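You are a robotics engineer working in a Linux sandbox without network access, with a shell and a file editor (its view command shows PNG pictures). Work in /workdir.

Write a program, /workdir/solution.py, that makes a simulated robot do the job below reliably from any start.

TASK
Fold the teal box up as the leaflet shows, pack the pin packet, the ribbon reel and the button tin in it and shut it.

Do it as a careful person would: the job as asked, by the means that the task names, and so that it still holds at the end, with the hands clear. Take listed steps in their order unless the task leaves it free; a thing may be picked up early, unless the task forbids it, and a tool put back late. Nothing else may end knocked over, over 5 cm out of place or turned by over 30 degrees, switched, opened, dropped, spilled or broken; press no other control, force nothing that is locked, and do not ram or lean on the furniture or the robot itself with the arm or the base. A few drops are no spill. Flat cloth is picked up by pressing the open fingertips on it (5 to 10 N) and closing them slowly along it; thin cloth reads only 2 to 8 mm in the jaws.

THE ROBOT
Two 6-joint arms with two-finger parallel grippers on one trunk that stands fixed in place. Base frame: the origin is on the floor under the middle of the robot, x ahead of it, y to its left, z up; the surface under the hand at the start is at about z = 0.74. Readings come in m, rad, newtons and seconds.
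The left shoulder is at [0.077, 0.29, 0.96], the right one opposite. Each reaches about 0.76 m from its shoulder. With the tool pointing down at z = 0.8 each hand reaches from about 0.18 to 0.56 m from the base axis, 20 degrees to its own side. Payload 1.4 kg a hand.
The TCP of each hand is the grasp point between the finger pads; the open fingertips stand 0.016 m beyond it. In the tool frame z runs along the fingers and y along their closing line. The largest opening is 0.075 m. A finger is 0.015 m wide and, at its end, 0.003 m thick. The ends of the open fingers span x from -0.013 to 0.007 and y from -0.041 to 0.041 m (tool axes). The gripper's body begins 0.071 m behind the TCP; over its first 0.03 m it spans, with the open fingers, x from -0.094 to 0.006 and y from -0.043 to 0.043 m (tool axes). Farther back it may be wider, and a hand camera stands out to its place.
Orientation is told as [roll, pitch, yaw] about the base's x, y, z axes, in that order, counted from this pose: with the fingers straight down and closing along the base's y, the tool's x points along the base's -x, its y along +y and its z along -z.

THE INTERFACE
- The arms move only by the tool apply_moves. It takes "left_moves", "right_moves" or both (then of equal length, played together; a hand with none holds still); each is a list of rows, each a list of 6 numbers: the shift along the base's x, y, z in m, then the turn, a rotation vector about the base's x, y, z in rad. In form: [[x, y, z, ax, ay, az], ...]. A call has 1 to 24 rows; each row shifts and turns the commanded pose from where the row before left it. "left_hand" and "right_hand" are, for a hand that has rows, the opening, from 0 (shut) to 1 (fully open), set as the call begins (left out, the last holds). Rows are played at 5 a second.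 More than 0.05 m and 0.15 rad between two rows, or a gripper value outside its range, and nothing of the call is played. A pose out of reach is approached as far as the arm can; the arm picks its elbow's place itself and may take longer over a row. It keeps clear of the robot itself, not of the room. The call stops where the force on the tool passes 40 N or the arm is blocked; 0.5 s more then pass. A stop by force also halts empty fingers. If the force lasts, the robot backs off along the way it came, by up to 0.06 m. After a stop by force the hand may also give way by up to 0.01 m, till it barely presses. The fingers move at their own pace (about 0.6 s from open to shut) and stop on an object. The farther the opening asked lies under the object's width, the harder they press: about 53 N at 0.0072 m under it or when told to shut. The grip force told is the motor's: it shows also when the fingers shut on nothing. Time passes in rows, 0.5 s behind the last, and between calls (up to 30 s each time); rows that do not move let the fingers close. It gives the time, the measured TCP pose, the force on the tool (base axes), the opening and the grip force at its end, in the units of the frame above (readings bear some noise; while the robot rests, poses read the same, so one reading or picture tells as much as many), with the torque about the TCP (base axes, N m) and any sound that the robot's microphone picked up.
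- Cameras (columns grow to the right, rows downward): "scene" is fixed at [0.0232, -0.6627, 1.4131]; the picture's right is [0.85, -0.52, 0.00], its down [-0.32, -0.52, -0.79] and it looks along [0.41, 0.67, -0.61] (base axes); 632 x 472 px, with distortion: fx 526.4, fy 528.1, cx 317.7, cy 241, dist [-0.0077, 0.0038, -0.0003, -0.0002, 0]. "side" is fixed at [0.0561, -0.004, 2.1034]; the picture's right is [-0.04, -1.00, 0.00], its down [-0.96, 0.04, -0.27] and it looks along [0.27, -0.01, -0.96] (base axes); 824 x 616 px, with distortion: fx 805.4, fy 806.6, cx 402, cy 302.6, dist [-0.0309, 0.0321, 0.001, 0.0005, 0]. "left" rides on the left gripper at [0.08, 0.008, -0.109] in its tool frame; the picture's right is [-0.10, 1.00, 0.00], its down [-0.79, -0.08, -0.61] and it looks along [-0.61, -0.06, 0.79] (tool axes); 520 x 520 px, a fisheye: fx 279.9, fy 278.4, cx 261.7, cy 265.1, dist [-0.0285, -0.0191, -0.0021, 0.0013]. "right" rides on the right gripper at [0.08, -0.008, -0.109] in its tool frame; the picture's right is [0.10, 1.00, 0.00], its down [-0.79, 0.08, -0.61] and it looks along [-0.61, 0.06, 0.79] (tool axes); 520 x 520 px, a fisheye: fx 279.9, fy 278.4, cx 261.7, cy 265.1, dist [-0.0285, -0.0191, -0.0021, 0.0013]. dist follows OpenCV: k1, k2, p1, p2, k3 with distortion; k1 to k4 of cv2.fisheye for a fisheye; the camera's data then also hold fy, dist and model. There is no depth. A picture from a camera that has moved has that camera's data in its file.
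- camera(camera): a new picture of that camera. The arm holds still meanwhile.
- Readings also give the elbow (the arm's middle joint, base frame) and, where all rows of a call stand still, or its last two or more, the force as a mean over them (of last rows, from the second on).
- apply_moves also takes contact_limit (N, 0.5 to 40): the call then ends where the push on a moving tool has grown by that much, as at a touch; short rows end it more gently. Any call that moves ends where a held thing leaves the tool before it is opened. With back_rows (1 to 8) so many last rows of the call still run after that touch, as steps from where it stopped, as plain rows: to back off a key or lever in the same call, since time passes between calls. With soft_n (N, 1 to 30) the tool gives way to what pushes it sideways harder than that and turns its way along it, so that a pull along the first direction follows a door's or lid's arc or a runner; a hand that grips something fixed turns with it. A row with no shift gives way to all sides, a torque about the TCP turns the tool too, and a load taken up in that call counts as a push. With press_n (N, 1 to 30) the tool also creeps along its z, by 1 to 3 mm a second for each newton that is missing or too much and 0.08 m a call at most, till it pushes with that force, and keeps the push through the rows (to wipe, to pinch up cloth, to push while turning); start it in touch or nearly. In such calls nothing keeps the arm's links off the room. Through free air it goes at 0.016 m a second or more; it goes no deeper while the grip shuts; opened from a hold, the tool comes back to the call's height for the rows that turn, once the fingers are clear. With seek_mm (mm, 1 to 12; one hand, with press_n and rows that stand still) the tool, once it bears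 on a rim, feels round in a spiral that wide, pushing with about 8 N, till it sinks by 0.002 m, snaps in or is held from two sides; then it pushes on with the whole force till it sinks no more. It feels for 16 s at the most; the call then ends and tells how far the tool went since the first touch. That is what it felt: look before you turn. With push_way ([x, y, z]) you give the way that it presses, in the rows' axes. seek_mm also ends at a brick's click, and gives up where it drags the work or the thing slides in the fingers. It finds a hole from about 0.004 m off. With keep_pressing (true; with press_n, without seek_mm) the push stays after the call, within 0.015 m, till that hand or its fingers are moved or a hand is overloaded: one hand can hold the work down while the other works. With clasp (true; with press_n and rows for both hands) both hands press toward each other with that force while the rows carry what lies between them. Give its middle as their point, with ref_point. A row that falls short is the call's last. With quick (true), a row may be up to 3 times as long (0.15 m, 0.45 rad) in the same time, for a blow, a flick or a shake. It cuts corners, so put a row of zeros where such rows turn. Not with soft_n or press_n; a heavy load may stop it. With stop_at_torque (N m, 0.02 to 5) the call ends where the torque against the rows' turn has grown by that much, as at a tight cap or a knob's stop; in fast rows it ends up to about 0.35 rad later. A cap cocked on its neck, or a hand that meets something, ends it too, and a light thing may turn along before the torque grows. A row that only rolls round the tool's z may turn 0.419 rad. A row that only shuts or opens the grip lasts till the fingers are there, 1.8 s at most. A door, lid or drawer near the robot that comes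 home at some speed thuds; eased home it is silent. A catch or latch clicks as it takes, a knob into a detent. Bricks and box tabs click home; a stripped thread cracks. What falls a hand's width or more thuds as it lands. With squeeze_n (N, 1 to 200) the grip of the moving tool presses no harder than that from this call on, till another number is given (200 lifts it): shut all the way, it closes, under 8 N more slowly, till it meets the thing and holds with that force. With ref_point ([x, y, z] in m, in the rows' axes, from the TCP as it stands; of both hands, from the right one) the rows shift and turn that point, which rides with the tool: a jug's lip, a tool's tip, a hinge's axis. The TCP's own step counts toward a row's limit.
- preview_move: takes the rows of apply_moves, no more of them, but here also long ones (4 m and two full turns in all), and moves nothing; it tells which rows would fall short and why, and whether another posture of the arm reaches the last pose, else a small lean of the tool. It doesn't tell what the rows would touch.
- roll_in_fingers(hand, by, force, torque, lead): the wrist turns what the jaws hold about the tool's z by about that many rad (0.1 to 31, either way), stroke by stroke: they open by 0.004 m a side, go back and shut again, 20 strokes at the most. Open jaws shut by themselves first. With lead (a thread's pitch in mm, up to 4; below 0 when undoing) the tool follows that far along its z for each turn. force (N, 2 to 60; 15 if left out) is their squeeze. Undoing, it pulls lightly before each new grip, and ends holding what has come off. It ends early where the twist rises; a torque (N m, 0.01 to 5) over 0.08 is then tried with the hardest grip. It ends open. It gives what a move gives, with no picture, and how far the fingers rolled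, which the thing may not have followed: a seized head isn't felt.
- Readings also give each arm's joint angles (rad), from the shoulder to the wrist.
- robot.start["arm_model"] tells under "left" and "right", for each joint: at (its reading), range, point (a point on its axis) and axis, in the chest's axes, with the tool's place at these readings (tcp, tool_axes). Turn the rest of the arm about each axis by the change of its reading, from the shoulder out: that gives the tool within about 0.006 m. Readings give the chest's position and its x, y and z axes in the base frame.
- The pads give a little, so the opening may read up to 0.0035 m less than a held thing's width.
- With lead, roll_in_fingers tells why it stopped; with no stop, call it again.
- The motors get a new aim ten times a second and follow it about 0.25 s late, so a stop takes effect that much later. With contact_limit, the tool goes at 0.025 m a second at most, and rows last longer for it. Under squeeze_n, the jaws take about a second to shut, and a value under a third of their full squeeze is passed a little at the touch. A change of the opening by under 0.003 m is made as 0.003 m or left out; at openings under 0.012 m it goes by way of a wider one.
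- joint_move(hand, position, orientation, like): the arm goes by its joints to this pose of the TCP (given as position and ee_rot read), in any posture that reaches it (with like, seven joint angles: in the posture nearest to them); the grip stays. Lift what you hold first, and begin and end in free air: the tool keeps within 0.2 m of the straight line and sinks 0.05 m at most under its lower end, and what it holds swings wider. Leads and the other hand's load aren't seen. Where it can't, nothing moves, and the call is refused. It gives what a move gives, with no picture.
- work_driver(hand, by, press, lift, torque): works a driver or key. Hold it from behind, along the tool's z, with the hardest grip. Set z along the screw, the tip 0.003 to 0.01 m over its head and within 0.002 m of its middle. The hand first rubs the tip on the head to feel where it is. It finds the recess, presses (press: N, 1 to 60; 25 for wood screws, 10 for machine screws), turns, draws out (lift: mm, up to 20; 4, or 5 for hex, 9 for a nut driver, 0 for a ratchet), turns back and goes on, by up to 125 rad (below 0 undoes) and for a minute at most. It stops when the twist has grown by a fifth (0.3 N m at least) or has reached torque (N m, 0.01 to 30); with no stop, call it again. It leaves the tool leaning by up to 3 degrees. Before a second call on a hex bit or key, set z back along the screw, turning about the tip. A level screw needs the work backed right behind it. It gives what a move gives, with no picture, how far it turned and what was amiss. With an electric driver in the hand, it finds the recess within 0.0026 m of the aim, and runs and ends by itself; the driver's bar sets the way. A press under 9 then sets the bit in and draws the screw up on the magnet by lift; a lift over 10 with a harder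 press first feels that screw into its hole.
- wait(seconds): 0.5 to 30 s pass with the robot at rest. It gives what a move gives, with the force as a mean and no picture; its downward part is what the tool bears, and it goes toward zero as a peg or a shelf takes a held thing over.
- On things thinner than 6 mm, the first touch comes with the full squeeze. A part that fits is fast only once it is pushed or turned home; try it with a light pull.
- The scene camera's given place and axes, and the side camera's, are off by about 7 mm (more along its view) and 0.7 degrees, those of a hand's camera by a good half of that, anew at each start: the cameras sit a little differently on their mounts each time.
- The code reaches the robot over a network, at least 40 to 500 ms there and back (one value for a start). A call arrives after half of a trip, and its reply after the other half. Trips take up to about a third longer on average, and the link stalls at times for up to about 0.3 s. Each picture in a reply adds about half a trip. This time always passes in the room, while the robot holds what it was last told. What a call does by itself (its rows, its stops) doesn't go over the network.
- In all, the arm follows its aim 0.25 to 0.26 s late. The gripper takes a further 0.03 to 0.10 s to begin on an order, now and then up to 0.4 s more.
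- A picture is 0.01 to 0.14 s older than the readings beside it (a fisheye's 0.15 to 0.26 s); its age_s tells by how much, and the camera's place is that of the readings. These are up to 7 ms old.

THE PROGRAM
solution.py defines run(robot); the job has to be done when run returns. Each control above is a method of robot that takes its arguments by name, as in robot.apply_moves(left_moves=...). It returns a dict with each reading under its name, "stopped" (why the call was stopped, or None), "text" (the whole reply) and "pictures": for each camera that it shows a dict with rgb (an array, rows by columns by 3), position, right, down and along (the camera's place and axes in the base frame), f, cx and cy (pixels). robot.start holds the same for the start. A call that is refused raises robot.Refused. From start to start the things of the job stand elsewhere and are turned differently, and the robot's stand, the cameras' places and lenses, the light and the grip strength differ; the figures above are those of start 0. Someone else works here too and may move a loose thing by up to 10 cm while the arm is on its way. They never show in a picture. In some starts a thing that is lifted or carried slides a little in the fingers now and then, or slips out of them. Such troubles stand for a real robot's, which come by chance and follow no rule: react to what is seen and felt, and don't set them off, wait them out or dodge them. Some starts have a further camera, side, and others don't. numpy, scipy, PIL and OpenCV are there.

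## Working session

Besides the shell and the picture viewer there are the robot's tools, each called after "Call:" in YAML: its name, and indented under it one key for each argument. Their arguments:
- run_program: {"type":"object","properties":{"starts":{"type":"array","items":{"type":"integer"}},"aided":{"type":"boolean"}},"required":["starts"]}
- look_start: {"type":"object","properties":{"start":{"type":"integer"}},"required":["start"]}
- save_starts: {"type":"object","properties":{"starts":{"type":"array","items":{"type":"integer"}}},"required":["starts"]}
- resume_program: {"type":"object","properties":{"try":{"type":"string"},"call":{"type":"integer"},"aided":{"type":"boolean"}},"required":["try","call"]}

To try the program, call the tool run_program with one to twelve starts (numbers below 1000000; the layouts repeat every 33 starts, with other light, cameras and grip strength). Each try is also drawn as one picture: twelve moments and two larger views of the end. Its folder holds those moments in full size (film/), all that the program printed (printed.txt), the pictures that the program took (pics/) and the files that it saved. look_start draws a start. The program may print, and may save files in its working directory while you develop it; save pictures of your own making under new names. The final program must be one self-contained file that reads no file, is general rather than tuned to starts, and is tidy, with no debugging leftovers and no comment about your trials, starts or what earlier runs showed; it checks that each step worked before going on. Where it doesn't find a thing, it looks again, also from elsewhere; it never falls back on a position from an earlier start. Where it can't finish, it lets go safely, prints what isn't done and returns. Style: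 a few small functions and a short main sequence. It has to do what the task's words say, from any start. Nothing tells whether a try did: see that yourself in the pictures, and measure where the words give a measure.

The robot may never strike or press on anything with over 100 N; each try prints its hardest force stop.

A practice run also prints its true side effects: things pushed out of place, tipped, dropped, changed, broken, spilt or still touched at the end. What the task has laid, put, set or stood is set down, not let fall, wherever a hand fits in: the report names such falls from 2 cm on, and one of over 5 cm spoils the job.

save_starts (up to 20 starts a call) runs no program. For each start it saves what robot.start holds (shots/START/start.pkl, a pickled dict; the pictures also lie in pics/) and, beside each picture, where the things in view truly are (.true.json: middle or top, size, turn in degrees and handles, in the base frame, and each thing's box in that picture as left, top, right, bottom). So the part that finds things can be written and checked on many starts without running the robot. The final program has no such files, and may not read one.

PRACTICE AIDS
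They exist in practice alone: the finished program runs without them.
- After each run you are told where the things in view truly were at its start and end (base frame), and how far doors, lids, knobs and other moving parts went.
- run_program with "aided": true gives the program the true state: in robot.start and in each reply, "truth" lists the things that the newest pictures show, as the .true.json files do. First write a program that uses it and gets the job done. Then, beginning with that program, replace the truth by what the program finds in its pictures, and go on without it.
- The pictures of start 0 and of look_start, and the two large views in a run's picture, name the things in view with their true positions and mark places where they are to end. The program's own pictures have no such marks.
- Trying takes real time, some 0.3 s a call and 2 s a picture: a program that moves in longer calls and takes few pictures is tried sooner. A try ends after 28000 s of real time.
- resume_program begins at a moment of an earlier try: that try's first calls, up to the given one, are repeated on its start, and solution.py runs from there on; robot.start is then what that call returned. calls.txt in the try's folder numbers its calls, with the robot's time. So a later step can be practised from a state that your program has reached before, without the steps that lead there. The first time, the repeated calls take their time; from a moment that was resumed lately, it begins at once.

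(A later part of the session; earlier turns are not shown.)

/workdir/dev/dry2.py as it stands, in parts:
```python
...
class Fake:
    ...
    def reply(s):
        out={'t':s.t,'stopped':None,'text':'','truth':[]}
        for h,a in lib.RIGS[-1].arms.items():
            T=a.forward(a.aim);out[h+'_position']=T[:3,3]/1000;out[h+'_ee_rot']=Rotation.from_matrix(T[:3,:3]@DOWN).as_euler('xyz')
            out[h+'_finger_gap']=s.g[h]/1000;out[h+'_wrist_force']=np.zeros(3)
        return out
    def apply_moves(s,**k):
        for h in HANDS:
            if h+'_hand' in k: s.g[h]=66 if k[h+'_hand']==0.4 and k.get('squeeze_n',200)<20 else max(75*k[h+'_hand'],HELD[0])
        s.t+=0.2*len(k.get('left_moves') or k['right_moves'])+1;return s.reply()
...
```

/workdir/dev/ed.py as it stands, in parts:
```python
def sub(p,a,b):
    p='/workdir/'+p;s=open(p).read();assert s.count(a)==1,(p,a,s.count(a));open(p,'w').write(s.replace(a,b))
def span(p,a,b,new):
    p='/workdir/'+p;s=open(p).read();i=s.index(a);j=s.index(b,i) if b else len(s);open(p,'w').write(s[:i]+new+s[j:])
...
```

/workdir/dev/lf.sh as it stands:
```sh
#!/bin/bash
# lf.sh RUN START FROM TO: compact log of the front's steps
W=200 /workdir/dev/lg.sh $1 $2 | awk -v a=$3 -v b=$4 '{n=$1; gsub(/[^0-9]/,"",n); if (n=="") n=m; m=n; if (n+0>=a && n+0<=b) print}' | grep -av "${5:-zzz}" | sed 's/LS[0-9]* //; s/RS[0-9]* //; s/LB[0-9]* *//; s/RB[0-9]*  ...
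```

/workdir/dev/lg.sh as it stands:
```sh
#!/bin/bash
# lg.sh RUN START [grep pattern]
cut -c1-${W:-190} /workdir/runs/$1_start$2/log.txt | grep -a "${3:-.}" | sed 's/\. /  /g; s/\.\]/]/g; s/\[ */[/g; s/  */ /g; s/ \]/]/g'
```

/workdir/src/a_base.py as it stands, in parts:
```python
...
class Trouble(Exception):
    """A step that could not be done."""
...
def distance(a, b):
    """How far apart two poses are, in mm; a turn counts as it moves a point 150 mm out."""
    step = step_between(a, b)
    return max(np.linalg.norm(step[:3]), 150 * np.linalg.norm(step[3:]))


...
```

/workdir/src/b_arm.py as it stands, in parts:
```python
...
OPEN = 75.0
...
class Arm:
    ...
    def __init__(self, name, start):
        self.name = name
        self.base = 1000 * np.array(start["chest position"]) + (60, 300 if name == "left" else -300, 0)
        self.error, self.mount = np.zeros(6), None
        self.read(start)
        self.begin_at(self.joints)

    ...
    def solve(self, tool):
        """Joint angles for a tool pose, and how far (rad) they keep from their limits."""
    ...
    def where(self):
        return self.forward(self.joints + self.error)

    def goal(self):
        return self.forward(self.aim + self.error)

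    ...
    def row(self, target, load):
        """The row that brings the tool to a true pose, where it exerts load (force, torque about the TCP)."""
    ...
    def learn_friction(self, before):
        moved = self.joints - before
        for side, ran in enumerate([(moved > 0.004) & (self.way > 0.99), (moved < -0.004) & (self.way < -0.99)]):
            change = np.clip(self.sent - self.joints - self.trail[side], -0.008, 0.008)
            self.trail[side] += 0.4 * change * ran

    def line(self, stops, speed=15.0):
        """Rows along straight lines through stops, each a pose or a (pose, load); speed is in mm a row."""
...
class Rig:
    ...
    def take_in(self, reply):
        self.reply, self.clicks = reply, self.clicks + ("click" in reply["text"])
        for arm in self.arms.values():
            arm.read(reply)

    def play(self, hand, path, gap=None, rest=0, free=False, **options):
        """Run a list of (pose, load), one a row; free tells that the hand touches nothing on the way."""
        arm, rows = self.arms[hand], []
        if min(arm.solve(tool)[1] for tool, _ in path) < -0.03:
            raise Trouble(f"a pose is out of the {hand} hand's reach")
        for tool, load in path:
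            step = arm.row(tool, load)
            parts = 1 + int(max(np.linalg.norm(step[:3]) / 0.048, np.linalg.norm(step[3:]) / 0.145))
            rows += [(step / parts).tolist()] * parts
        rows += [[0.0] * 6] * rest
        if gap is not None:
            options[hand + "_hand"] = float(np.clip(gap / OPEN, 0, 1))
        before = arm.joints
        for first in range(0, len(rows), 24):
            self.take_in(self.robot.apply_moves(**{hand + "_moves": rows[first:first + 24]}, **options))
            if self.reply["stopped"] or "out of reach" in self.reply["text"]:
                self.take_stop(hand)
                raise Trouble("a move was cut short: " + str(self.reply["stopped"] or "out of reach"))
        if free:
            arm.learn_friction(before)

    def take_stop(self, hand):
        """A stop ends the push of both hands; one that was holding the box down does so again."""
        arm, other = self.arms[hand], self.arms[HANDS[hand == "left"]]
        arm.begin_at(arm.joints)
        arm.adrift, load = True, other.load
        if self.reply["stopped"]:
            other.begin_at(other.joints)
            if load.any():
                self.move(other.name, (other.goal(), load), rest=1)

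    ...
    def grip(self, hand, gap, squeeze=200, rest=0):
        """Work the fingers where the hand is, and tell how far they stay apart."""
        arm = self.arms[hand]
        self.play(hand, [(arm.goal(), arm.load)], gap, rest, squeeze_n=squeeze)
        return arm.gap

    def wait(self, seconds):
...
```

```bash
cd /workdir; cat src/g_job.py src/d_box.py; cat dev/harness.py
```

```text
# ---------------------------------------------------------------- keeping track

BIAS = np.array([0.012, 0.012, 0.012, 0.05, 0.05, 0.05])         # rad that a joint's reading may be off throughout
PLAY = np.array([0.003, 0.005, 0.005, 0.012, 0.012, 0.012])      # and what a posture may add to that
LOOKOUTS = {"left": [(300, 220, 15, 0), (340, 90, 22, 35), (260, 330, 10, -35), (400, 180, 35, 0)],
            "right": [(290, -200, 15, 0), (330, -360, 15, 50), (300, -60, 15, -35), (400, -260, 35, 0)]}
PARKS = {"left": pose([250, 260, 960], DOWN), "right": pose([250, -420, 960], DOWN)}


def leaning(point, toward, lean, at=TIP, twist=0.0):
    """A hand that leans toward a side with its camera under it, and is then twisted about the vertical."""
    toward = unit(toward * (X + Y))
    tool = hand_at(point, -sin(lean) * toward - cos(lean) * Z, np.cross(toward, Z), at)
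    return about(np.asarray(point, float), spin(Z, twist)) @ tool


class Job(Rig):
    """The rig with what it has seen: the box, the goods and the errors of its own readings."""

    def __init__(self, robot):
        super().__init__(robot)
        self.box, self.unsure, self.goods = Box((420, -150, -90)), (), {}
        self.bias, self.doubt = np.zeros(12), np.diag(np.r_[BIAS, BIAS, 30, 30, 10] ** 2)
        self.seen_from, self.picture, self.mount_miss = None, None, dict.fromkeys(HANDS, np.inf)

    def take_in(self, reply):
        super().take_in(reply)
        self.seen_from = None

    def shoot(self, hand):
        """Take a picture; while the fingers are open it also tells how the camera is mounted."""
        arm, self.picture = self.arms[hand], View(self.robot.camera(camera=hand)["pictures"][hand])
        if self.mount_miss[hand] > 0.3 and arm.gap > OPEN - 1:
            mount, miss = find_mount(self.picture, hand)
            if miss < self.mount_miss[hand]:
                arm.mount, self.mount_miss[hand] = mount, miss
        return self.picture

    def look(self, hand, reach=120, turns=40):
        """Look at the box with a hand's camera and tell whether it was made out."""
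        arm, view = self.arms[hand], self.shoot(hand)
        own = np.arange(6) + 6 * HANDS.index(hand)
        bias, spread = self.bias[own], np.sqrt(np.diag(self.doubt)[own] + PLAY ** 2)

        def camera_at(error):
            return arm.forward(arm.joints + error) @ arm.mount

        score, *sight = see_box(self.box, view, camera_at, bias, spread, self.unsure)
        if score < 0.75:
            box = search_box(self.box, view, camera_at(bias), reach, np.arange(-turns, turns + 1, 4))
            box = search_box(box, view, camera_at(bias), 30, np.arange(-6, 7, 2))
            better, *other = see_box(box, view, camera_at, bias, spread, self.unsure)
            if better > max(score + 0.1, 0.55):
                score, sight, self.box = better, other, box
        self.score = score
        if score < 0.5:
            return False
        arm.error = self.absorb(own, *sight)
        self.unsure, self.seen_from = (), hand
        return True

    def absorb(self, own, angles, angle_spreads, stiffness, pull):
        """Weigh a sight against what was known, for a box that lay still, shifted a little or was moved."""
        mean = np.r_[self.bias, self.box.place, np.zeros(6), angles]
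        unit_rows = np.eye(len(mean))
        to_state = np.r_[unit_rows[own] + unit_rows[15:21], unit_rows[12:15], unit_rows[21:]]
        stiffness, pull = to_state.T @ stiffness @ to_state, to_state.T @ (pull - stiffness @ to_state @ mean)
        trials = []
        for shift in (1, 7, 40):
            prior = block_diag(self.doubt + np.diag(np.r_[[0] * 12, shift, shift, shift / 2.5] ** 2),
                               np.diag(np.r_[PLAY, angle_spreads] ** 2))
            gain = unit_rows + stiffness @ prior
            doubt = prior @ np.linalg.inv(gain)
            trials.append((pull @ doubt @ pull - np.linalg.slogdet(gain)[1], doubt))
        doubt = max(trials, key=lambda trial: trial[0])[1]
        mean = mean + doubt @ pull
        self.bias, self.doubt, self.box = mean[:12], doubt[:15, :15], box_of(to_state @ mean)
        self.box.place[2] = (self.box.place[2] + 290) % 360 - 290
        return (to_state @ mean)[:6]

    def lookout(self, hand, index):
        x, y, lean, twist = LOOKOUTS[hand][index]
        point = np.array([x, y, TABLE + 240])
        self.travel(hand, leaning(point, self.arms[hand].base - point, lean, twist=twist), gap=OPEN, squeeze_n=200)

    def find_box(self, hand):
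        """Look for the box from high up, from one place after another."""
        for index in range(len(LOOKOUTS[hand])):
            self.lookout(hand, index)
            if self.look(hand, reach=240, turns=180):
                return
        raise Trouble("the box is not to be seen")

    def see(self, hand):
        if not self.look(hand):
            self.find_box(hand)

    def hover(self, hand, target, **options):
        """Go to a pose over the box and look; if the box is not where it was, the step has to be planned anew."""
        before = self.box.frame()
        if self.seen_from != hand or distance(self.arms[hand].goal(), target) > 30:
            self.travel(hand, target, **options)
            self.see(hand)
        if distance(before, self.box.frame()) > 25 or distance(self.arms[hand].goal(), target) > 45:
            raise Trouble("the box has moved")

    def room(self, hand, stops):
        other = self.arms[HANDS[hand == "left"]]
        return self.arms[hand].room(stops, other.balls(other.joints + other.error) + [0, 0, 0, 12])

    def choose(self, hand, options, route):
        """The first of some options whose route has ample room, else the one with the most."""
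        arm = self.arms[hand]

        def merit(index):
            stops = route(*options[index])
            twist = abs(arm.solve(split(stops[0])[0])[0][5] - arm.joints[5])
            return min(self.room(hand, stops), 0.2) - 0.1 * index / len(options) - 0.02 * twist

        best = options[max(range(len(options)), key=merit)]
        if self.room(hand, route(*best)) < -0.02:
            raise Trouble(f"the {hand} hand has no room for a step")
        return best

    def let_go(self, hand):
        """Stop pushing, open the fingers and draw the hand back and up."""
        arm = self.arms[hand]
        here = arm.where()
        for stops in ([here], [drawn_back(here, 25)], [raised(drawn_back(here, 25), 45)]):
            try:
                self.move(hand, *stops, gap=OPEN, squeeze_n=200, speed=25)
            except Trouble:
                continue

    def park(self, hand):
        if distance(self.arms[hand].goal(), PARKS[hand]) > 30:
            if self.arms[hand].goal()[2, 3] < TABLE + 90:
                self.let_go(hand)
            self.travel(hand, PARKS[hand], gap=OPEN)

    def repeat(self, step, done, tries, hand="right"):
        """Do a step till it is seen to be done, and tell whether it is."""
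        for _ in range(tries):
            if done():
                return True
            try:
                step()
            except Trouble as trouble:
                self.note(trouble)
                if self.seen_from != hand:
                    self.let_go(hand)
            if self.seen_from != hand:
                self.see(hand)
        return done()

    def note(self, trouble):
        print("trying again:", trouble)

# ---------------------------------------------------------------- the box

# The box's frame: the origin is under the middle of its bottom, y runs toward the lid, z up.
CARD = 2.7
MIDDLE = np.array([0, 65.0, 0])


def both_ways(half):
    return half + [(-x, y) for x, y in reversed(half)]


def blank_panels():
    """For each panel of the flat blank: its parent, a point of its crease, the way away from it, its outline."""
    panels = {
        "bottom": (None, (0, 0), (0, 1), both_ways([(81.5, -76.6), (81.5, 76.6)])),
        "front": ("bottom", (0, -76.6), (0, -1), both_ways([(82.6, -119.7), (82.6, -76.6)])),
        "rim": ("front", (0, -119.7), (0, -1), both_ways([(78.6, -126.4), (78.8, -119.7)])),
        "inner": ("rim", (0, -126.4), (0, -1), both_ways([(27, -166.3), (29, -169), (61, -169), (63, -166.3),
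                                                          (75.7, -166.3), (78.6, -126.4)])),
        "back": ("bottom", (0, 76.6), (0, 1), both_ways([(81.5, 76.6), (81.5, 119.7)])),
        "lid": ("back", (0, 119.7), (0, 1), both_ways([(77.1, 119.7), (77.1, 262.7)])),
        "flap": ("lid", (0, 262.7), (0, 1), both_ways([(72.7, 262.7), (60.5, 298.5)])),
    }
    for side, s in (("left", -1), ("right", 1)):
        for name, parent, (x, y), (dx, dy), outline in [
            ("side", "bottom", (81.5, 0), (1, 0), [(81.5, -73.2), (124.6, -73.2), (124.6, 73.2), (81.5, 73.2)]),
            ("front ear", side + " side", (103.5, -73.2), (0, -1),
             [(84.7, -73.2), (84.7, -127.3), (112, -127.3), (122.6, -107), (122.6, -73.2)]),
            ("back ear", side + " side", (103.5, 73.2), (0, 1),
             [(84.7, 73.2), (122.6, 73.2), (122.6, 104), (112.5, 124.5), (84.7, 124.5)]),
            ("wing", "lid", (77.1, 191.2), (1, 0),
             [(77.1, 126), (86.5, 130), (97, 140), (104, 150), (112, 166.5), (112, 244), (77.1, 257.5)]),
        ]:
            panels[f"{side} {name}"] = (parent, (s * x, y), (s * dx, dy), [(s * u, v) for u, v in outline[::s]])
    return panels


PANELS = blank_panels()
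HINGES = list(PANELS)[1:]
SIDES, ROLLED = ("left side", "right side"), ("front", "rim", "inner")


def crease(name):
    """A panel's own frame in the flat blank: x along its crease, y away from it, z to its inner face."""
    _, point, away, _ = PANELS[name]
    away = np.r_[away, 0.0]
    return pose(np.r_[point, CARD / 2], np.c_[np.cross(away, Z), away, Z])


CREASES = {name: crease(name) for name in PANELS}
JOINTS = {name: inverse(CREASES[PANELS[name][0]]) @ CREASES[name] for name in HINGES}
OUTLINES = {name: carry(inverse(CREASES[name]), np.c_[panel[3], [CARD / 2] * len(panel[3])])[:, :2]
            for name, panel in PANELS.items()}


class Box:
    """Where the box is believed to be, and how far each crease is folded."""

    def __init__(self, place, angles=None):
        self.place = np.array(place, float)
        self.angles = dict(angles or dict.fromkeys(HINGES, 0.0))

    def frame(self):
        return pose([self.place[0], self.place[1], TABLE], spin(Z, self.place[2]))

    def bent(self, angles):
        return Box(self.place, {**self.angles, **angles})

    def moved(self, place):
        return Box(place, self.angles)

    def panels(self):
        frames = {"bottom": self.frame() @ CREASES["bottom"]}
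        for name in HINGES:
            frames[name] = frames[PANELS[name][0]] @ JOINTS[name] @ pose(rotation=spin(X, self.angles[name]))
        return frames

    def hinge(self, name):
        """The frame that a panel has when its own crease is flat."""
        return self.bent({name: 0.0}).panels()[name]


def centred(box, middle, yaw):
    """The box turned to yaw, with the middle of its blank at a point."""
    return box.moved(np.r_[(middle[:2] - (spin(Z, yaw) @ MIDDLE)[:2]), yaw])


def lineage(name):
    return [name] + lineage(PANELS[name][0]) if name else []
from lib import *
import lib,time,traceback
T0=[0]
def log(*a):
    with open('log.txt','a') as f: print(*a,file=f)
def tr(job):
    pl,a,_=truth(job.reply);return f'{pl[:3] if pl is not None else "-"} {fmt(a)}'
class Spy2(Spy):
    def __getattr__(s,k):
        f=getattr(s.r,k)
        def g(**a):
            out=f(**a);s.n+=1;s.last=out
            for l in out['text'].split('\n'):
                if k!='camera' and not re.match(r'(t|left_[\w ]+|right_[\w ]+|chest \w+|truth|taken): ',l) and 'joints allow' not in l:
                    key=re.sub(r'[-\d.]+','',l)
                    if key not in s.seen or 'heard' in l or 'short' in l: log(f'[{s.n}]',l[:200])
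                    s.seen.add(key)
            return out
        return g
_look,_play=Job.look,Rig.play
def look_(job,hand,*a,**k):
    before=(job.box,list(job.unsure),job.bias.copy(),job.doubt.copy());ok=_look(job,hand,*a,**k);arm=job.arms[hand];pl,an,_=truth(job.robot.last)
    d='-' if pl is None else (job.box.place-pl[:3]+180)%360-180
    bad=' '.join(f'{SH[n]}{job.box.angles[n]:.0f}/{an[n]:.0f}' for n in an if abs(an[n]-job.box.angles[n])>3.5)
    log(f'L{job.robot.n} t{job.reply["t"]:.0f} {hand[0]} s{job.score:.2f} {job.box.place.round()} d{d} {fmt(job.box.angles)}',('| '+bad) if bad else '')
    pickle.dump((hand,before,arm.joints,arm.mount,arm.error,job.box,pl,an),open(f'look{job.robot.n}.pkl','wb'))
    stage(job,f'job{job.robot.n}',False)
    return ok
def play_(job,hand,path,*a,**k):
    try: _play(job,hand,path,*a,**k)
    finally:
        arm=job.arms[hand];B=inverse(job.box.frame());fr=sys._getframe(1)
        while fr.f_code.co_name in('move','grip','play_','roll_up'): fr=fr.f_back
        if fr.f_code.co_name not in('travel','settle'): log(f'  m{job.robot.n} {fr.f_code.co_name} {hand[0]} tip{carry(B@arm.where(),TIP).round()} off{(carry(B@arm.where(),TIP)-carry(B@arm.goal(),TIP)).round()} g{arm.gap:.0f} f{(B[:3,:3]@arm.force).round()} {tr(job)}')
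import sys
Job.look=look_;Rig.play=play_;Job.note=lambda job,t:log('  TROUBLE',t)
def stage(job,tag,say=True):
    pickle.dump(({a:b for a,b in job.__dict__.items() if a not in('robot','reply','picture')},job.robot.n),open(f'{tag}.pkl','wb'))
    if say: log(f'mark {tag}: call {job.robot.n} t{job.reply["t"]:.0f}')
def begin(robot,run=None,tag=None,s='*'):
    job=Job(Spy2(robot))
    if run:
        d,job.robot.n=pickle.load(open(sorted(glob.glob(f'/workdir/runs/{run:03d}_start{s}/{tag}.pkl'))[0],'rb'));job.__dict__.update(d);job.seen_from=None;job.unsure=d.get('unsure',())
    job.clicks=0;lib.RIGS.append(job);return job
def patch(job,run,s,n):
    "state at an old run's look, from the stage before it"
    hand,before,q,mount,err,box,pl,an=pickle.load(open(f'/workdir/runs/{run:03d}_start{s}/look{n}.pkl','rb'))
    job.box,job.bias,job.doubt=box,before[2],before[3];arm=job.arms[hand];arm.error=err;job.take_in(job.robot.start);arm.begin_at(arm.joints);job.robot.n=n;job.realign(hand);job.unsure=ROLLED;job.see(hand);return job
def go(job,*steps):
    try:
        for f in steps: f(job);stage(job,f.__name__)
    except Exception as e:
        log('FAILED',traceback.format_exc() if not isinstance(e,Trouble) else e);print('FAILED',repr(e))
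    print(f't{job.reply["t"]:.0f}',fmt(job.box.angles))
```

```bash
cd /workdir/dev; cat ed.py; cat ../src/i_lid.py; cat ../solution.py
```

```text
def sub(p,a,b):
    p='/workdir/'+p;s=open(p).read();assert s.count(a)==1,(p,a,s.count(a));open(p,'w').write(s.replace(a,b))
def span(p,a,b,new):
    p='/workdir/'+p;s=open(p).read();i=s.index(a);j=s.index(b,i) if b else len(s);open(p,'w').write(s[:i]+new+s[j:])
A,B,C,D,E,F,G,H,I=['src/'+n for n in 'a_base.py b_arm.py c_cam.py d_box.py e_see.py f_goods.py g_job.py h_fold.py i_lid.py'.split()]


# ---------------------------------------------------------------- back wall and lid

WINGS, RAISED = ("left wing", "right wing"), ("back", "lid", "flap")


def wing_grip(box, back, push=0.0):
    """The hand that pinches the left wing, with the back wall at an angle."""
    frames, axes = box.bent({"back": back, "lid": 0, "left wing": 90}).panels(), box.frame()[:3, :3]
    _, along, normal = frames["lid"][:3, :3].T
    tool = hand_at(carry(frames["left wing"], 14 * Y) + 8.5 * along, axes @ spin(X, 0.4 * back - 8) @ -Z, -axes[:, 0])
    return pushing(tool, push * (normal - along))


def lift_by_wing(job):
    """Lift the lid off the table by a wing, till the back wall keeps it high enough for a finger to get under it."""
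    start = job.box.angles["back"]
    job.hover("right", raised(wing_grip(job.box, start)[0], 65), gap=OPEN)
    job.unsure = ["back", "lid", "left wing"]
    job.move("right", wing_grip(job.box, start), gap=45, speed=12)
    if not 1 < job.grip("right", 0, 12, rest=4) < 6:
        raise Trouble("the wing is not between the fingers")
    job.move("right", *[wing_grip(job.box, back, 3) for back in np.linspace(start, 57, 7)[1:]])
    job.wait(5)
    job.move("right", *[wing_grip(job.box, back) for back in (55, 45, 36, 28)], speed=20)
    job.box = job.box.bent({"back": 23})
    job.grip("right", 35)
    job.move("right", drawn_back(job.arms["right"].goal(), 60))
    job.move("right", raised(job.arms["right"].goal(), 20), gap=OPEN, rest=1, free=True)


def corner(box, back, lid, roll, gap=OPEN, reach=100.0, off=0.0, tilt=21.0, push=0.0, along=0.0):
    """The hand astride the lid's end: the rear fingertip is on the lid, and roll swings the other round the flap.

    It pushes (N) against the lid's face, and along the lid toward its crease.
    """
    frame = box.bent({"back": back, "lid": lid}).panels()["lid"]
    rotation, rear = spin(X, roll) @ spin(Y, -tilt), TIP - gap / 2 * Y
    tool = frame @ hand_at(np.array([0, reach, -CARD / 2 - off]), rotation @ Z, rotation @ Y, rear)
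    return pushing(tool, push * frame[:3, 2] - along * frame[:3, 1], rear)


def raising_way(box):
    """From beyond the lid's end, round it and on till the back wall stands upright."""
    back, lid = box.angles["back"], box.angles["lid"]
    roll = np.clip(128 - back - lid, 32, 104)
    entry = corner(box, back, lid, roll, reach=112, off=18, tilt=24)[0]
    marks = [mark for mark in [(45, 4, 85, OPEN, 108), (65, 5, 68, OPEN, 104), (90, 6, 42, OPEN, 102)] if mark[2] < roll - 6]
    return ([drawn_back(entry, 55), entry] + [corner(box, *mark, push=1.5) for mark in marks]
            + [corner(box, 91, max(14, lid), 30, push=2, along=1.5)])


def raise_lid(job):
    """Get astride the lid's end and bring the back wall up against the ears."""
    job.hover("right", raised(raising_way(job.box)[0], 45), gap=OPEN, over=130)
    way, job.unsure = raising_way(job.box), RAISED
    job.move("right", way[0], rest=1, free=True)
    job.move("right", *way[1:], speed=12, rest=1)


def set_back_wall(job):
    raise_lid(job)
    job.wait(6)
    job.box = job.box.bent({"back": 48, "lid": 2})
    job.move("right", *raising_way(job.box)[-2::-1], speed=20, rest=1)


def fold_lid(job):
    bring(job, PACKING)
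    hold_down(job, (0, -10, 3))
    for name in WINGS:
        crease_up(job, name, 87, peak=164, hold=8)
    crease_up(job, "flap", 55, peak=120)
    for step, enough in ((lift_by_wing, 17), (set_back_wall, 36)):
        if not job.repeat(lambda: step(job), lambda: job.box.angles["back"] > enough, 3):
            raise Trouble("the back wall does not come up")


def tuck_in(job):
    """Pinch the flap in against the lid, bring both down, and let the flap slide home behind the front wall."""
    raise_lid(job)
    lid = max(14, job.box.angles["lid"])
    job.box = job.box.bent({"back": 91, "lid": lid})
    job.look("right")
    job.unsure = RAISED
    for roll, gap, push, along in ((30, 56, 2, 2), (32, 48, 2, 6), (36, 41, 3, 9), (36, 36, 4.5, 9)):
        job.move("right", corner(job.box, 91, lid, roll, max(gap, 39), push=push, along=along), gap=gap, speed=10)
    job.move("right", corner(job.box, 91, lid, 36, 39, push=4.5, along=4))
    job.box = job.box.bent({"flap": 128})
    job.look("right")
    job.unsure = RAISED
    job.park("left")
    shares = [(angle, (82 - angle) / 68) for angle in (28, 42, 54, 65, 74, 82) if angle > lid]
    job.move("right", *[corner(job.box, 90, angle, 36, 39, tilt=21 * share, push=4.5, along=4 * share)
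                        for angle, share in shares], speed=14, rest=1)
    for angle, roll, gap, push in ((82, 30, 47, 5), (84, 14, 57, 6), (87, 0, 60, 7)):
        job.move("right", corner(job.box, 90, angle, roll, gap, tilt=0, push=push), gap=gap)
    home = [corner(job.box, 90, 90, -6, 60, tilt=0, push=push) for push in (8, 18, 0)]
    job.move("right", *home[:2], speed=8, rest=3)
    job.box = job.box.bent({"back": 88, "lid": 92, "flap": 87})
    job.move("right", home[2], raised(home[2][0], 130), gap=OPEN, speed=20, rest=1)


def shut(job):
    def step():
        hold_down(job, (3, -22, CARD + TALL))
        tuck_in(job)

    if not job.repeat(step, lambda: job.box.angles["back"] + job.box.angles["lid"] > 172, 1):
        raise Trouble("the lid does not stay shut")
    job.park("right")


# ---------------------------------------------------------------- packing

SLOTS = {PACKET: (36, 8), REEL: (-32, 38), TIN: (-30, -29)}
PAD = np.array([-2, 0, 8.0])      # the point of the tool that goes to the middle of a thing


def in_box(job, point):
    x, y, _ = carry(inverse(job.box.frame()), point)
    return abs(x) < 80 and abs(y) < 72


def is_packed(job, name):
    """Whether a thing lies in the box, clear of where the wings and the flap come down."""
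    x, y, _ = (local := inverse(job.box.frame()) @ job.goods[name])[:3, 3]
    half = np.abs(local[:2, :2]) @ SIZES[name] / 2 if name == PACKET else np.array(SIZES[name]) / 2
    return abs(x) + half[0] < 71 and -64 < y - half[1] and y + half[1] < 76


def spot_thing(job, hand, name, reach):
    """Find a thing anew in the last picture, near where it was."""
    arm, middle = job.arms[hand], job.goods[name][:3, 3].copy()
    for _ in range(2):
        inside = in_box(job, middle)
        middle[2] = TABLE + TALL / 2 + (CARD if inside else TRAY)
        score, place = see_thing(name, job.picture, arm.where() @ arm.mount, middle, reach)
        middle, reach = place[:3, 3].copy(), 16
        if inside == in_box(job, middle):
            break
    if score > 0.5:
        job.goods[name] = place
    return score > 0.5


def search_thing(job, name):
    """Look for a thing from high up, with one hand after the other."""
    for hand, index in [(hand, index) for hand in HANDS for index in (1, 0, 3, 2)]:
        job.park(HANDS[hand == "left"])
        job.lookout(hand, index)
        job.look(hand)
        if spot_thing(job, hand, name, 330):
            return
    raise Trouble(f"the {name} is not to be seen")


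def taking_grip(job, name, lean, toward):
    """The hand round a thing, leaning toward a heading or, at the packet, toward the nearer of its ends."""
    if name == PACKET:
        toward += (heading(job.goods[name][:3, 0]) - toward + 90) % 180 - 90
    return leaning(job.goods[name][:3, 3] + 2 * Z, spin(Z, toward) @ X, lean, PAD)


def setting_grip(job, name, lean, toward):
    slot = carry(job.box.frame(), np.r_[SLOTS[name], CARD + TALL / 2 + 2])
    return leaning(slot, spin(Z, toward + job.box.place[2]) @ X, lean, PAD)


def plan_carry(job, name):
    """The hand that has the most room both at a thing and at its slot, and how it leans at each."""
    others = [np.r_[place[:3, 3], 12] for other, place in job.goods.items() if other != name]
    obstacles = np.r_[others, np.pad(outline_points(job.box), ((0, 0), (0, 1)))]

    def ease(arm, grip):
        balls = arm.balls(arm.solve(grip)[0])
        clear = min(clearance(balls, obstacles), (balls[:, 2] - balls[:, 3]).min() - TABLE + 6)
        room = arm.room([grip, raised(grip, 70)], np.zeros((1, 4)))
        return min(room if room > 0 else 10 * room, (clear + 4) / 60, 0.16)

    plans, leans = [], (0, 7, 14, 21, 28, 35, 42, 47, 51, 53)
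    for hand, arm in job.arms.items():
        ways = heading(arm.base - job.goods[name][:3, 3]) + np.array([0, -25, 25, -50, 50, -80, 80, 180])
        if name != PACKET and in_box(job, job.goods[name][:3, 3]):
            ways = job.box.place[2] + np.array([-90, 90])
        takes = {(lean, way): ease(arm, taking_grip(job, name, lean, way)) for lean in leans for way in ways}
        puts = {(lean, way): ease(arm, setting_grip(job, name, lean, way))
                for lean in leans for way in ((-90, 90) if name == PACKET else (-90, -70, -110, 90))}
        plans += [(min(takes[take], puts[put]) - 0.001 * take[0] - 0.005 * abs(take[0] - put[0])
                   - 0.0006 * abs(abs(put[1]) - 90), hand, take, put)
                  for take in takes for put in puts if abs(take[0] - put[0]) < 25]
    merit, *plan = max(plans)
    if merit < -0.25:
        raise Trouble(f"the {name} is out of reach")
    return plan


def pick_up(job, name, hand, take):
    """Take a thing where it is seen from just above."""
    arm, width, before = job.arms[hand], SIZES[name][1], job.goods[name]
    job.park(HANDS[hand == "left"])
    arm.error = job.bias.reshape(2, 6)[HANDS.index(hand)].copy()
    job.travel(hand, raised(taking_grip(job, name, *take), 85), over=100, gap=OPEN)
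    job.shoot(hand)
    if not spot_thing(job, hand, name, 130):
        search_thing(job, name)
    if np.linalg.norm((job.goods[name] - before)[:2, 3]) > 25:
        raise Trouble(f"the {name} has moved")
    grip = taking_grip(job, name, *take)
    job.move(hand, raised(grip, 50), raised(grip, 26), gap=width + (14 if in_box(job, grip[:3, 3]) else 22), rest=1, free=True)
    job.settle(hand)
    job.move(hand, grip, speed=8, rest=1)
    if (arm.where() - grip)[2, 3] > 10 or not width - 5 < job.grip(hand, 0, 20, rest=4) < width + 4:
        job.move(hand, raised(grip, 60), gap=width + 14, squeeze_n=200)
        raise Trouble(f"the {name} is not between the fingers")


def put_in(job, name):
    """Carry a thing low over the wall, set it down in its slot and see where it lies."""
    hand, take, put = plan_carry(job, name)
    arm, (length, width) = job.arms[hand], SIZES[name]
    droop = length / 2 * sin(abs(take[0] - put[0]))
    pick_up(job, name, hand, take)
    try:
        job.move(hand, raised(arm.goal(), 54 + droop), speed=12)
        job.travel(hand, raised(setting_grip(job, name, *put), 57 + droop))
        job.look(hand)
        slot = setting_grip(job, name, *put)
        job.move(hand, raised(slot, 55 + droop), rest=1, free=True)
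        job.move(hand, raised(slot, 8 + droop), slot, pushing(raised(slot, -2), -(3 + droop / 4) * Z), speed=8, rest=1)
    finally:
        job.goods[name] = pose(carry(arm.where(), PAD), spin(Z, heading(arm.where()[:3, 1]) + 90))
        job.grip(hand, width + 7)
        job.move(hand, raised(arm.where(), 6), raised(arm.where(), 75), speed=15)
        job.move(hand, raised(arm.goal(), 50), gap=OPEN, rest=1, free=True)
        job.look(hand)
        if not spot_thing(job, hand, name, 150):
            search_thing(job, name)


def pack(job):
    job.let_go("left")
    for name in list(SLOTS) * 2:
        for _ in range(5):
            if not is_packed(job, name):
                try:
                    put_in(job, name)
                except Trouble as trouble:
                    job.note(trouble)
        if not is_packed(job, name):
            raise Trouble(f"the {name} could not be packed")
import sys;sys.path.insert(0,'/workdir/dev')
from harness import *
def few(job):
    for k in range(7):
        if job.box.angles["front"] < 8 and curl_of(job.box) < 68: f=lambda: stroke(job, "rim", erect_rim)
        elif job.box.angles["front"] < 31: f=lambda: stroke(job, "front", lift_front)
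        elif job.box.angles["front"] < 80: f=lambda: roll_front(job)
        else: break
        job.repeat(f,lambda:False,1)
def run(robot):
    go(patch(begin(robot,73,'fold_ears',20),73,20,246), few)
```

```bash
cd /workdir/dev; python3 - <<'E'
from ed import *
sub(B,'''        self.error, self.mount = np.zeros(6), None
''','''        self.error, self.mount, self.holds = np.zeros(6), None, False
''')
span(B,'    def play(self, hand, path','    def take_stop','''    def play(self, hand, path, gap=None, rest=0, free=False, slips=3, **options):
        """Run a list of (pose, load), one a row; free tells that the hand touches nothing on the way.

        Card that slides between the fingers stops a call; unless the hand is to hold it, the move goes on.
        """
        arm, rows = self.arms[hand], []
        if min(arm.solve(tool)[1] for tool, _ in path) < -0.03:
            raise Trouble(f"a pose is out of the {hand} hand's reach")
        for tool, load in path:
            step = arm.row(tool, load)
            parts = 1 + int(max(np.linalg.norm(step[:3]) / 0.048, np.linalg.norm(step[3:]) / 0.145))
            rows += [(step / parts).tolist()] * parts
        rows += [[0.0] * 6] * rest
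        if gap is not None:
            options[hand + "_hand"], arm.holds = float(np.clip(gap / OPEN, 0, 1)), False
        before = arm.joints
        for first in range(0, len(rows), 24):
            self.take_in(self.robot.apply_moves(**{hand + "_moves": rows[first:first + 24]}, **options))
            if why := self.reply["stopped"] or "out of reach" in self.reply["text"] and "out of reach":
                self.take_stop(hand)
                if arm.holds or not slips or "left the tool" not in why:
                    raise Trouble(f"a move was cut short: {why}")
                left = path[np.argmin([distance(arm.where(), tool) for tool, _ in path]):]
                return self.play(hand, arm.line(left[:1], 8) + left[1:], gap, rest, slips=slips - 1, **options)
        if free:
            arm.learn_friction(before)

''')
sub(B,'''        self.play(hand, [(arm.goal(), arm.load)], gap, rest, squeeze_n=squeeze)
''','''        self.play(hand, [(arm.goal(), arm.load)], gap, rest, squeeze_n=squeeze)
        arm.holds = gap == 0
''')
sub('dev/harness.py','    job.clicks=0;','    for a in job.arms.values(): a.__dict__.setdefault("holds",False)\n    job.clicks=0;')
E
grep -n '"stopped"' ../runs/076_start20/calls.txt | head -3; grep -n "left the tool" ../runs/076_start20/calls.txt | head -3; sed -n '310,313p' ../runs/076_start20/calls.txt | cut -c1-250
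```

```text
310 701.8 s apply_moves
311 703.6 s apply_moves
312 705.3 s apply_moves
313 706.9 s apply_moves
```

Call:
resume_program:
  try: "073_start20"
  call: 246
  aided: true

```text
start 20: the program ran to its end; ended at 718 s after 73 calls; force stops 0; side effects: notions flap is still touched; picture: runs/077_start20/film.png
truly, at the start (base frame, m): teal box middle [0.443, -0.15, 0.741], turned 177.0 degrees; pin packet middle [0.363, 0.13, 0.756], turned 111.0 degrees; teal box inside top [0.443, -0.152, 0.743], turned 177.0 degrees; ribbon reel middle [0.433, 0.158, 0.756], turned -72.0 degrees; button tin middle [0.508, 0.172, 0.756], turned 100.0 degrees; teal box right front ear middle [0.345, -0.045, 0.741], turned to -0.0 degrees (shut 90.0, open 0.0); teal box right side middle [0.34, -0.145, 0.741], turned to 0.0 degrees (shut 90.0, open 0.0); goods tray middle [0.435, 0.153, 0.745], turned 108.0 degrees; teal box front wall middle [0.448, -0.052, 0.741], turned to -0.0 degrees (shut 90.0, open 0.0); teal box inner wall middle [0.451, -0.003, 0.741], turned to 0.0 degrees (shut 90.0, open 0.0); teal box wall top middle [0.449, -0.027, 0.741], turned to -0.0 degrees (shut 90.0, open 0.0); teal box right back ear middle [0.335, -0.242, 0.741], turned to 0.0 degrees (shut 90.0, open 0.0); teal box back wall middle [0.437, -0.248, 0.741], turned to -0.0 degrees (shut 90.0, open 0.0); teal box right lid wing middle [0.339, -0.339, 0.741], turned to 0.0 degrees (shut 90.0, open 0.0); teal box left front ear middle [0.551, -0.056, 0.741], turned to -0.0 degrees (shut 90.0, open 0.0); teal box left side middle [0.546, -0.156, 0.741], turned to 0.0 degrees (shut 90.0, open 0.0)
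truly, at the end (base frame, m): teal box middle [0.371, -0.37, 0.742], turned -17.0 degrees; pin packet middle [0.363, 0.13, 0.756], turned 111.0 degrees; teal box inside top [0.371, -0.369, 0.743], turned -17.0 degrees; ribbon reel middle [0.433, 0.158, 0.756], turned -72.0 degrees; button tin middle [0.508, 0.172, 0.756], turned 100.0 degrees; teal box lid flap middle [0.453, -0.103, 0.741], turned to -0.1 degrees (shut 90.0, open 0.0); teal box wall top middle [0.349, -0.441, 0.785], turned to 80.6 degrees (shut 90.0, open 0.0); teal box inner wall middle [0.35, -0.437, 0.764], turned to 98.3 degrees (shut 90.0, open 0.0); teal box front wall middle [0.348, -0.444, 0.763], turned to 89.4 degrees (shut 90.0, open 0.0); teal box right front ear middle [0.402, -0.457, 0.764], turned to 89.5 degrees (shut 90.0, open 0.0); teal box left front ear middle [0.297, -0.424, 0.764], turned to 89.5 degrees (shut 90.0, open 0.0); teal box lid middle [0.427, -0.187, 0.741], turned to 0.0 degrees (shut 90.0, open 0.0); teal box right side middle [0.449, -0.394, 0.763], turned to 88.6 degrees (shut 90.0, open 0.0); teal box left side middle [0.292, -0.346, 0.763], turned to 88.8 degrees (shut 90.0, open 0.0); teal box right lid wing middle [0.517, -0.212, 0.742], turned to 0.3 degrees (shut 90.0, open 0.0); teal box left lid wing middle [0.339, -0.157, 0.742], turned to 0.0 degrees (shut 90.0, open 0.0)
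truly, parts that move: teal box right front ear turns from 90 (shut) to 0 (open) degrees: -0 at the start, -0 to 95.3 on the way, 89.5 at the end; teal box right side turns from 90 (shut) to 0 (open) degrees: 0 at the start, 0 to 89 on the way, 88.6 at the end; teal box front wall turns from 90 (shut) to 0 (open) degrees: -0 at the start, -0.1 to 90.8 on the way, 89.4 at the end; teal box inner wall turns from 90 (shut) to 0 (open) degrees: 0 at the start, 0 to 111.3 on the way, 98.3 at the end; teal box wall top turns from 90 (shut) to 0 (open) degrees: -0 at the start, -0 to 88.4 on the way, 80.6 at the end; teal box right back ear turns from 90 (shut) to 0 (open) degrees: 0 at the start, 0 to 0 on the way, 0 at the end; teal box back wall turns from 90 (shut) to 0 (open) degrees: -0 at the start, -0 to -0 on the way, -0 at the end; teal box right lid wing turns from 90 (shut) to 0 (open) degrees: 0 at the start, 0 to 0.3 on the way, 0.3 at the end
t717 F90 Rim81 In99 LS89 LF94 LB92 RS90 RF91 RB88
```

```bash
cd /workdir; dev/lf.sh 077 20 293 400 ' stroke ' | cut -c1-170 | head -50; tail -4 runs/077_start20/log.txt | cut -c1-250
```

```text
L295 t674 r s0.90 [378 -353 -17] d[3.4 8.2 0.4] F42 Rim38 In43 | In43/33 Rim38/49
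 m296 roll_front [-1 -83 57] [-1 -1 -0] g75 f[-0 0 1] -361 F40 Rim49 In33 
 m297 roll_front [-1 -83 27] [-1 -1 0] g75 f[-0 -1 1] -361 F40 Rim49 In33 
 m298 insist [1 -71 25] [1 -8 -1] g75 f[0 -4 3] -361 F43 Rim49 In33 
 m299 insist [0 -63 32] [0 -9 1] g75 f[-1 -4 2] -361 F56 Rim49 In33 
 m300 insist [1 -48 35] [1 -4 2] g75 f[0 -3 1] -361 F78 Rim49 In33 
 m301 insist [1 -38 35] [1 1 1] g75 f[-0 -4 -1] -361 F91 Rim48 In33 
 m302 insist [-1 -49 58] [-1 -0 -5] g75 f[-2 -3 2] -361 F91 Rim48 In33 
 m303 insist [-1 -55 53] [-1 -0 -6] g63 f[-2 -2 0] -361 F91 Rim48 In33 
 m304 insist [-0 -58 50] [-0 0 -4] g50 f[1 -6 0] -361 F91 Rim48 In33 
 m305 insist [-1 -59 44] [-1 1 -1] g37 f[1 -5 1] -361 F91 Rim58 In40 LF96 
 m306 insist [-0 -60 35] [-0 -1 -5] g33 f[1 -2 -0] -361 F90 Rim65 In50 
[307] stopped in row 3 (right hand): the held thing left the tool; the commanded pose is now the measured one
 m308 take_stop l tip[9 278 3] [-3 2 -4] g75 f[-1 -0 11] -361 F90 Rim71 In51 
 m309 play [-1 -61 33] [-1 -1 -2] g32 f[1 -3 0] -361 F90 Rim71 In51 
 m309 insist [-1 -61 33] [-1 -1 -2] g32 f[1 -3 0] -361 F90 Rim71 In51 
 m310 insist [0 -62 30] [0 -1 1] g27 f[1 -4 7] -361 F91 Rim75 In56 
 m311 insist [1 -66 25] [1 -1 2] g19 f[1 -4 8] -360 F91 Rim88 In66 
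 m312 roll_front [1 -71 24] [1 2 5] g9 f[-2 -3 12] -360 F90 Rim69 In111 
 m313 roll_front [-0 -79 24] [-0 -5 5] g9 f[-1 9 10] -360 F90 Rim71 In109 
 m314 roll_front [-1 -90 19] [-1 -12 0] g20 f[-2 8 5] -365 F90 Rim79 In101 
[315] heard: click, click
 m315 roll_front [-2 -95 4] [-2 -17 -13] g20 f[0 7 6] -370 F90 Rim81 In99 
 m316 roll_front [-5 -73 16] [-5 -0 -4] g30 f[1 -1 -1] -370 F89 Rim81 In98 
 m317 roll_front [-5 -63 19] [-5 2 -3] g75 f[1 -1 0] -370 F89 Rim81 In98 
 m318 roll_front [-0 -63 94] [-0 2 -1] g75 f[0 -0 -2] -370 F89 Rim81 In98 
L319 t717 r s0.90 [375 -361 -16] d[4.4 8.7 0.6] F90 Rim81 In99 | LF94/90
mark few: call 319 t717
  m317 roll_front r tip[ -5. -63.  19.] off[-5.  2. -3.] g75 f[ 1. -1.  0.] [ 371. -370.  -17.] F89 Rim81 In98 LS89 LF90 LB91 RS89 RF90
  m318 roll_front r tip[ -0. -63.  94.] off[-0.  2. -1.] g75 f[ 0. -0. -2.] [ 371. -370.  -17.] F89 Rim81 In98 LS89 LF90 RS89 RF90
L319 t717 r s0.90 [ 375. -361.  -16.] d[4.4 8.7 0.6] F90 Rim81 In99 LS89 LF94 LB92 RS90 RF91 RB88 | LF94/90
mark few: call 319 t717
```

```bash
cd /workdir; nproc; cat src/f_goods.py; ls runs/073_start25 runs/073_start25/pics | head -60; cat runs/073_start25/log.txt | cut -c1-150 | head -20
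```

```text
2


# ---------------------------------------------------------------- seeing the goods

PACKET, REEL, TIN = "pin packet", "ribbon reel", "button tin"
SIZES = {PACKET: (90, 42), REEL: (50, 50), TIN: (49, 49)}
TALL, TRAY = 20.0, 6.0


def colour_mark(name, colours):
    """How much each pixel looks like the packet's red stripe, the reel's pink or the tin's yellow."""
    red, green, blue = np.moveaxis(colours / (colours.sum(-1, keepdims=True) + 30), -1, 0)
    if name == PACKET:
        return np.clip((np.minimum(red - green, red + blue - 2 * green) - 0.06) / 0.1, 0, 1)
    if name == REEL:
        return np.maximum(np.clip((np.minimum(red, blue) - green - 0.005) / 0.03, 0, 1), 0.6 * (colours.min(-1) > 228))
    return np.clip((np.minimum(2 * green - red - blue, red - blue) - 0.03) / 0.07, 0, 1)


def edge_ways(image):
    """The direction of the edge at each pixel as cosine and sine of twice its angle, faded where it is weak."""
    du, dv = (cv2.Sobel(image, cv2.CV_32F, *order).reshape(*image.shape[:2], -1) / 8 for order in ((0, 1), (1, 0)))
    uu, vv, uv = (du * du).sum(-1), (dv * dv).sum(-1), (du * dv).sum(-1)
    return np.stack([uu - vv, 2 * uv], -1) / (uu + vv + 0.03 ** 2)[..., None]


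def top_template(name, yaw, cell):
    """The outline of a thing's top, and where its colour mark lies."""
    x, y, _ = np.moveaxis(table_points((0, 0), 54, cell, 0.0) @ spin(Z, yaw), -1, 0)
    length, width = SIZES[name]
    if name == PACKET:
        beyond, mark = np.maximum(np.abs(x) - length / 2, np.abs(y) - width / 2), (np.abs(x) < 42) & (np.abs(y + 17) < 3)
    else:
        beyond = np.hypot(x, y) - width / 2
        mark = (beyond < -3) - 0.5 * (np.abs(beyond - 14) < 3)
    band = np.clip(1 - np.abs(beyond) / (1.5 * cell), 0, 1)
    outline = edge_ways(beyond.astype(np.float32)) * band[..., None] / band.sum()
    return outline.astype(np.float32), (mark / (mark > 0).sum()).astype(np.float32)


def match_top(name, view, camera, middle, reach, yaws, cell):
    points = table_points(middle, reach + 54, cell, middle[2] + TALL / 2)
    colours = cv2.GaussianBlur(view.sample(view.colour, view.project(points, camera)), (0, 0), 0.7)
    edges, marks = edge_ways(np.log(colours + 40) * (2 / cell)), colour_mark(name, colours) * (points[..., 0] < TABLE_FAR)
    best = (-np.inf, None)
    for yaw in yaws if name == PACKET else [0]:
        outline, mark = top_template(name, yaw, cell)
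        scores = (cv2.matchTemplate(edges, outline, cv2.TM_CCORR)
                  * np.clip(2.5 * cv2.matchTemplate(marks.astype(np.float32), mark, cv2.TM_CCORR), 0, 1))
        if scores.max() > best[0]:
            shift = cell * np.array(np.unravel_index(scores.argmax(), scores.shape)) - reach
            best = scores.max(), (middle + np.r_[shift, 0], yaw)
    return best


def see_thing(name, view, camera, middle, reach):
    """How well a thing is seen within reach of a point, and its pose."""
    _, (middle, yaw) = match_top(name, view, camera, middle, reach, range(0, 360, 6), 2)
    score, (middle, yaw) = match_top(name, view, camera, middle, 5, yaw + np.arange(-4, 5), 1)
    return score, pose(middle, spin(Z, yaw))
runs/073_start25:
calls.txt
film
film.png
log.txt
look13.pkl
look17.pkl
look22.pkl
look26.pkl
look5.pkl
look9.pkl
pics
printed.txt
solution.py

runs/073_start25/pics:
000_left.json
000_left.png
000_right.json
000_right.png
000_scene.json
000_scene.png
000_side.json
000_side.png
006_right.json
006_right.png
011_right.json
011_right.png
016_left.json
016_left.png
021_left.json
021_left.png
027_left.json
027_left.png
032_left.json
032_left.png
L5 t7 r s0.95 [ 493. -256. -171.] d[-0.8  4.6  1.5]  
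L9 t14 r s0.95 [ 492. -261. -172.] d[-2.4  0.2  0.3]  
L13 t20 l s0.91 [ 492. -260. -172.] d[-2.3  1.1  0.3]  
L17 t31 l s0.95 [ 491. -258. -172.] d[-2.9  2.6  0.3]  
L22 t43 l s0.79 [ 491. -258. -172.] d[-3.   2.7  0.3]  
L26 t54 l s0.95 [ 491. -259. -172.] d[-2.9  1.8  0.1]  
FAILED not all the goods are to be seen
```

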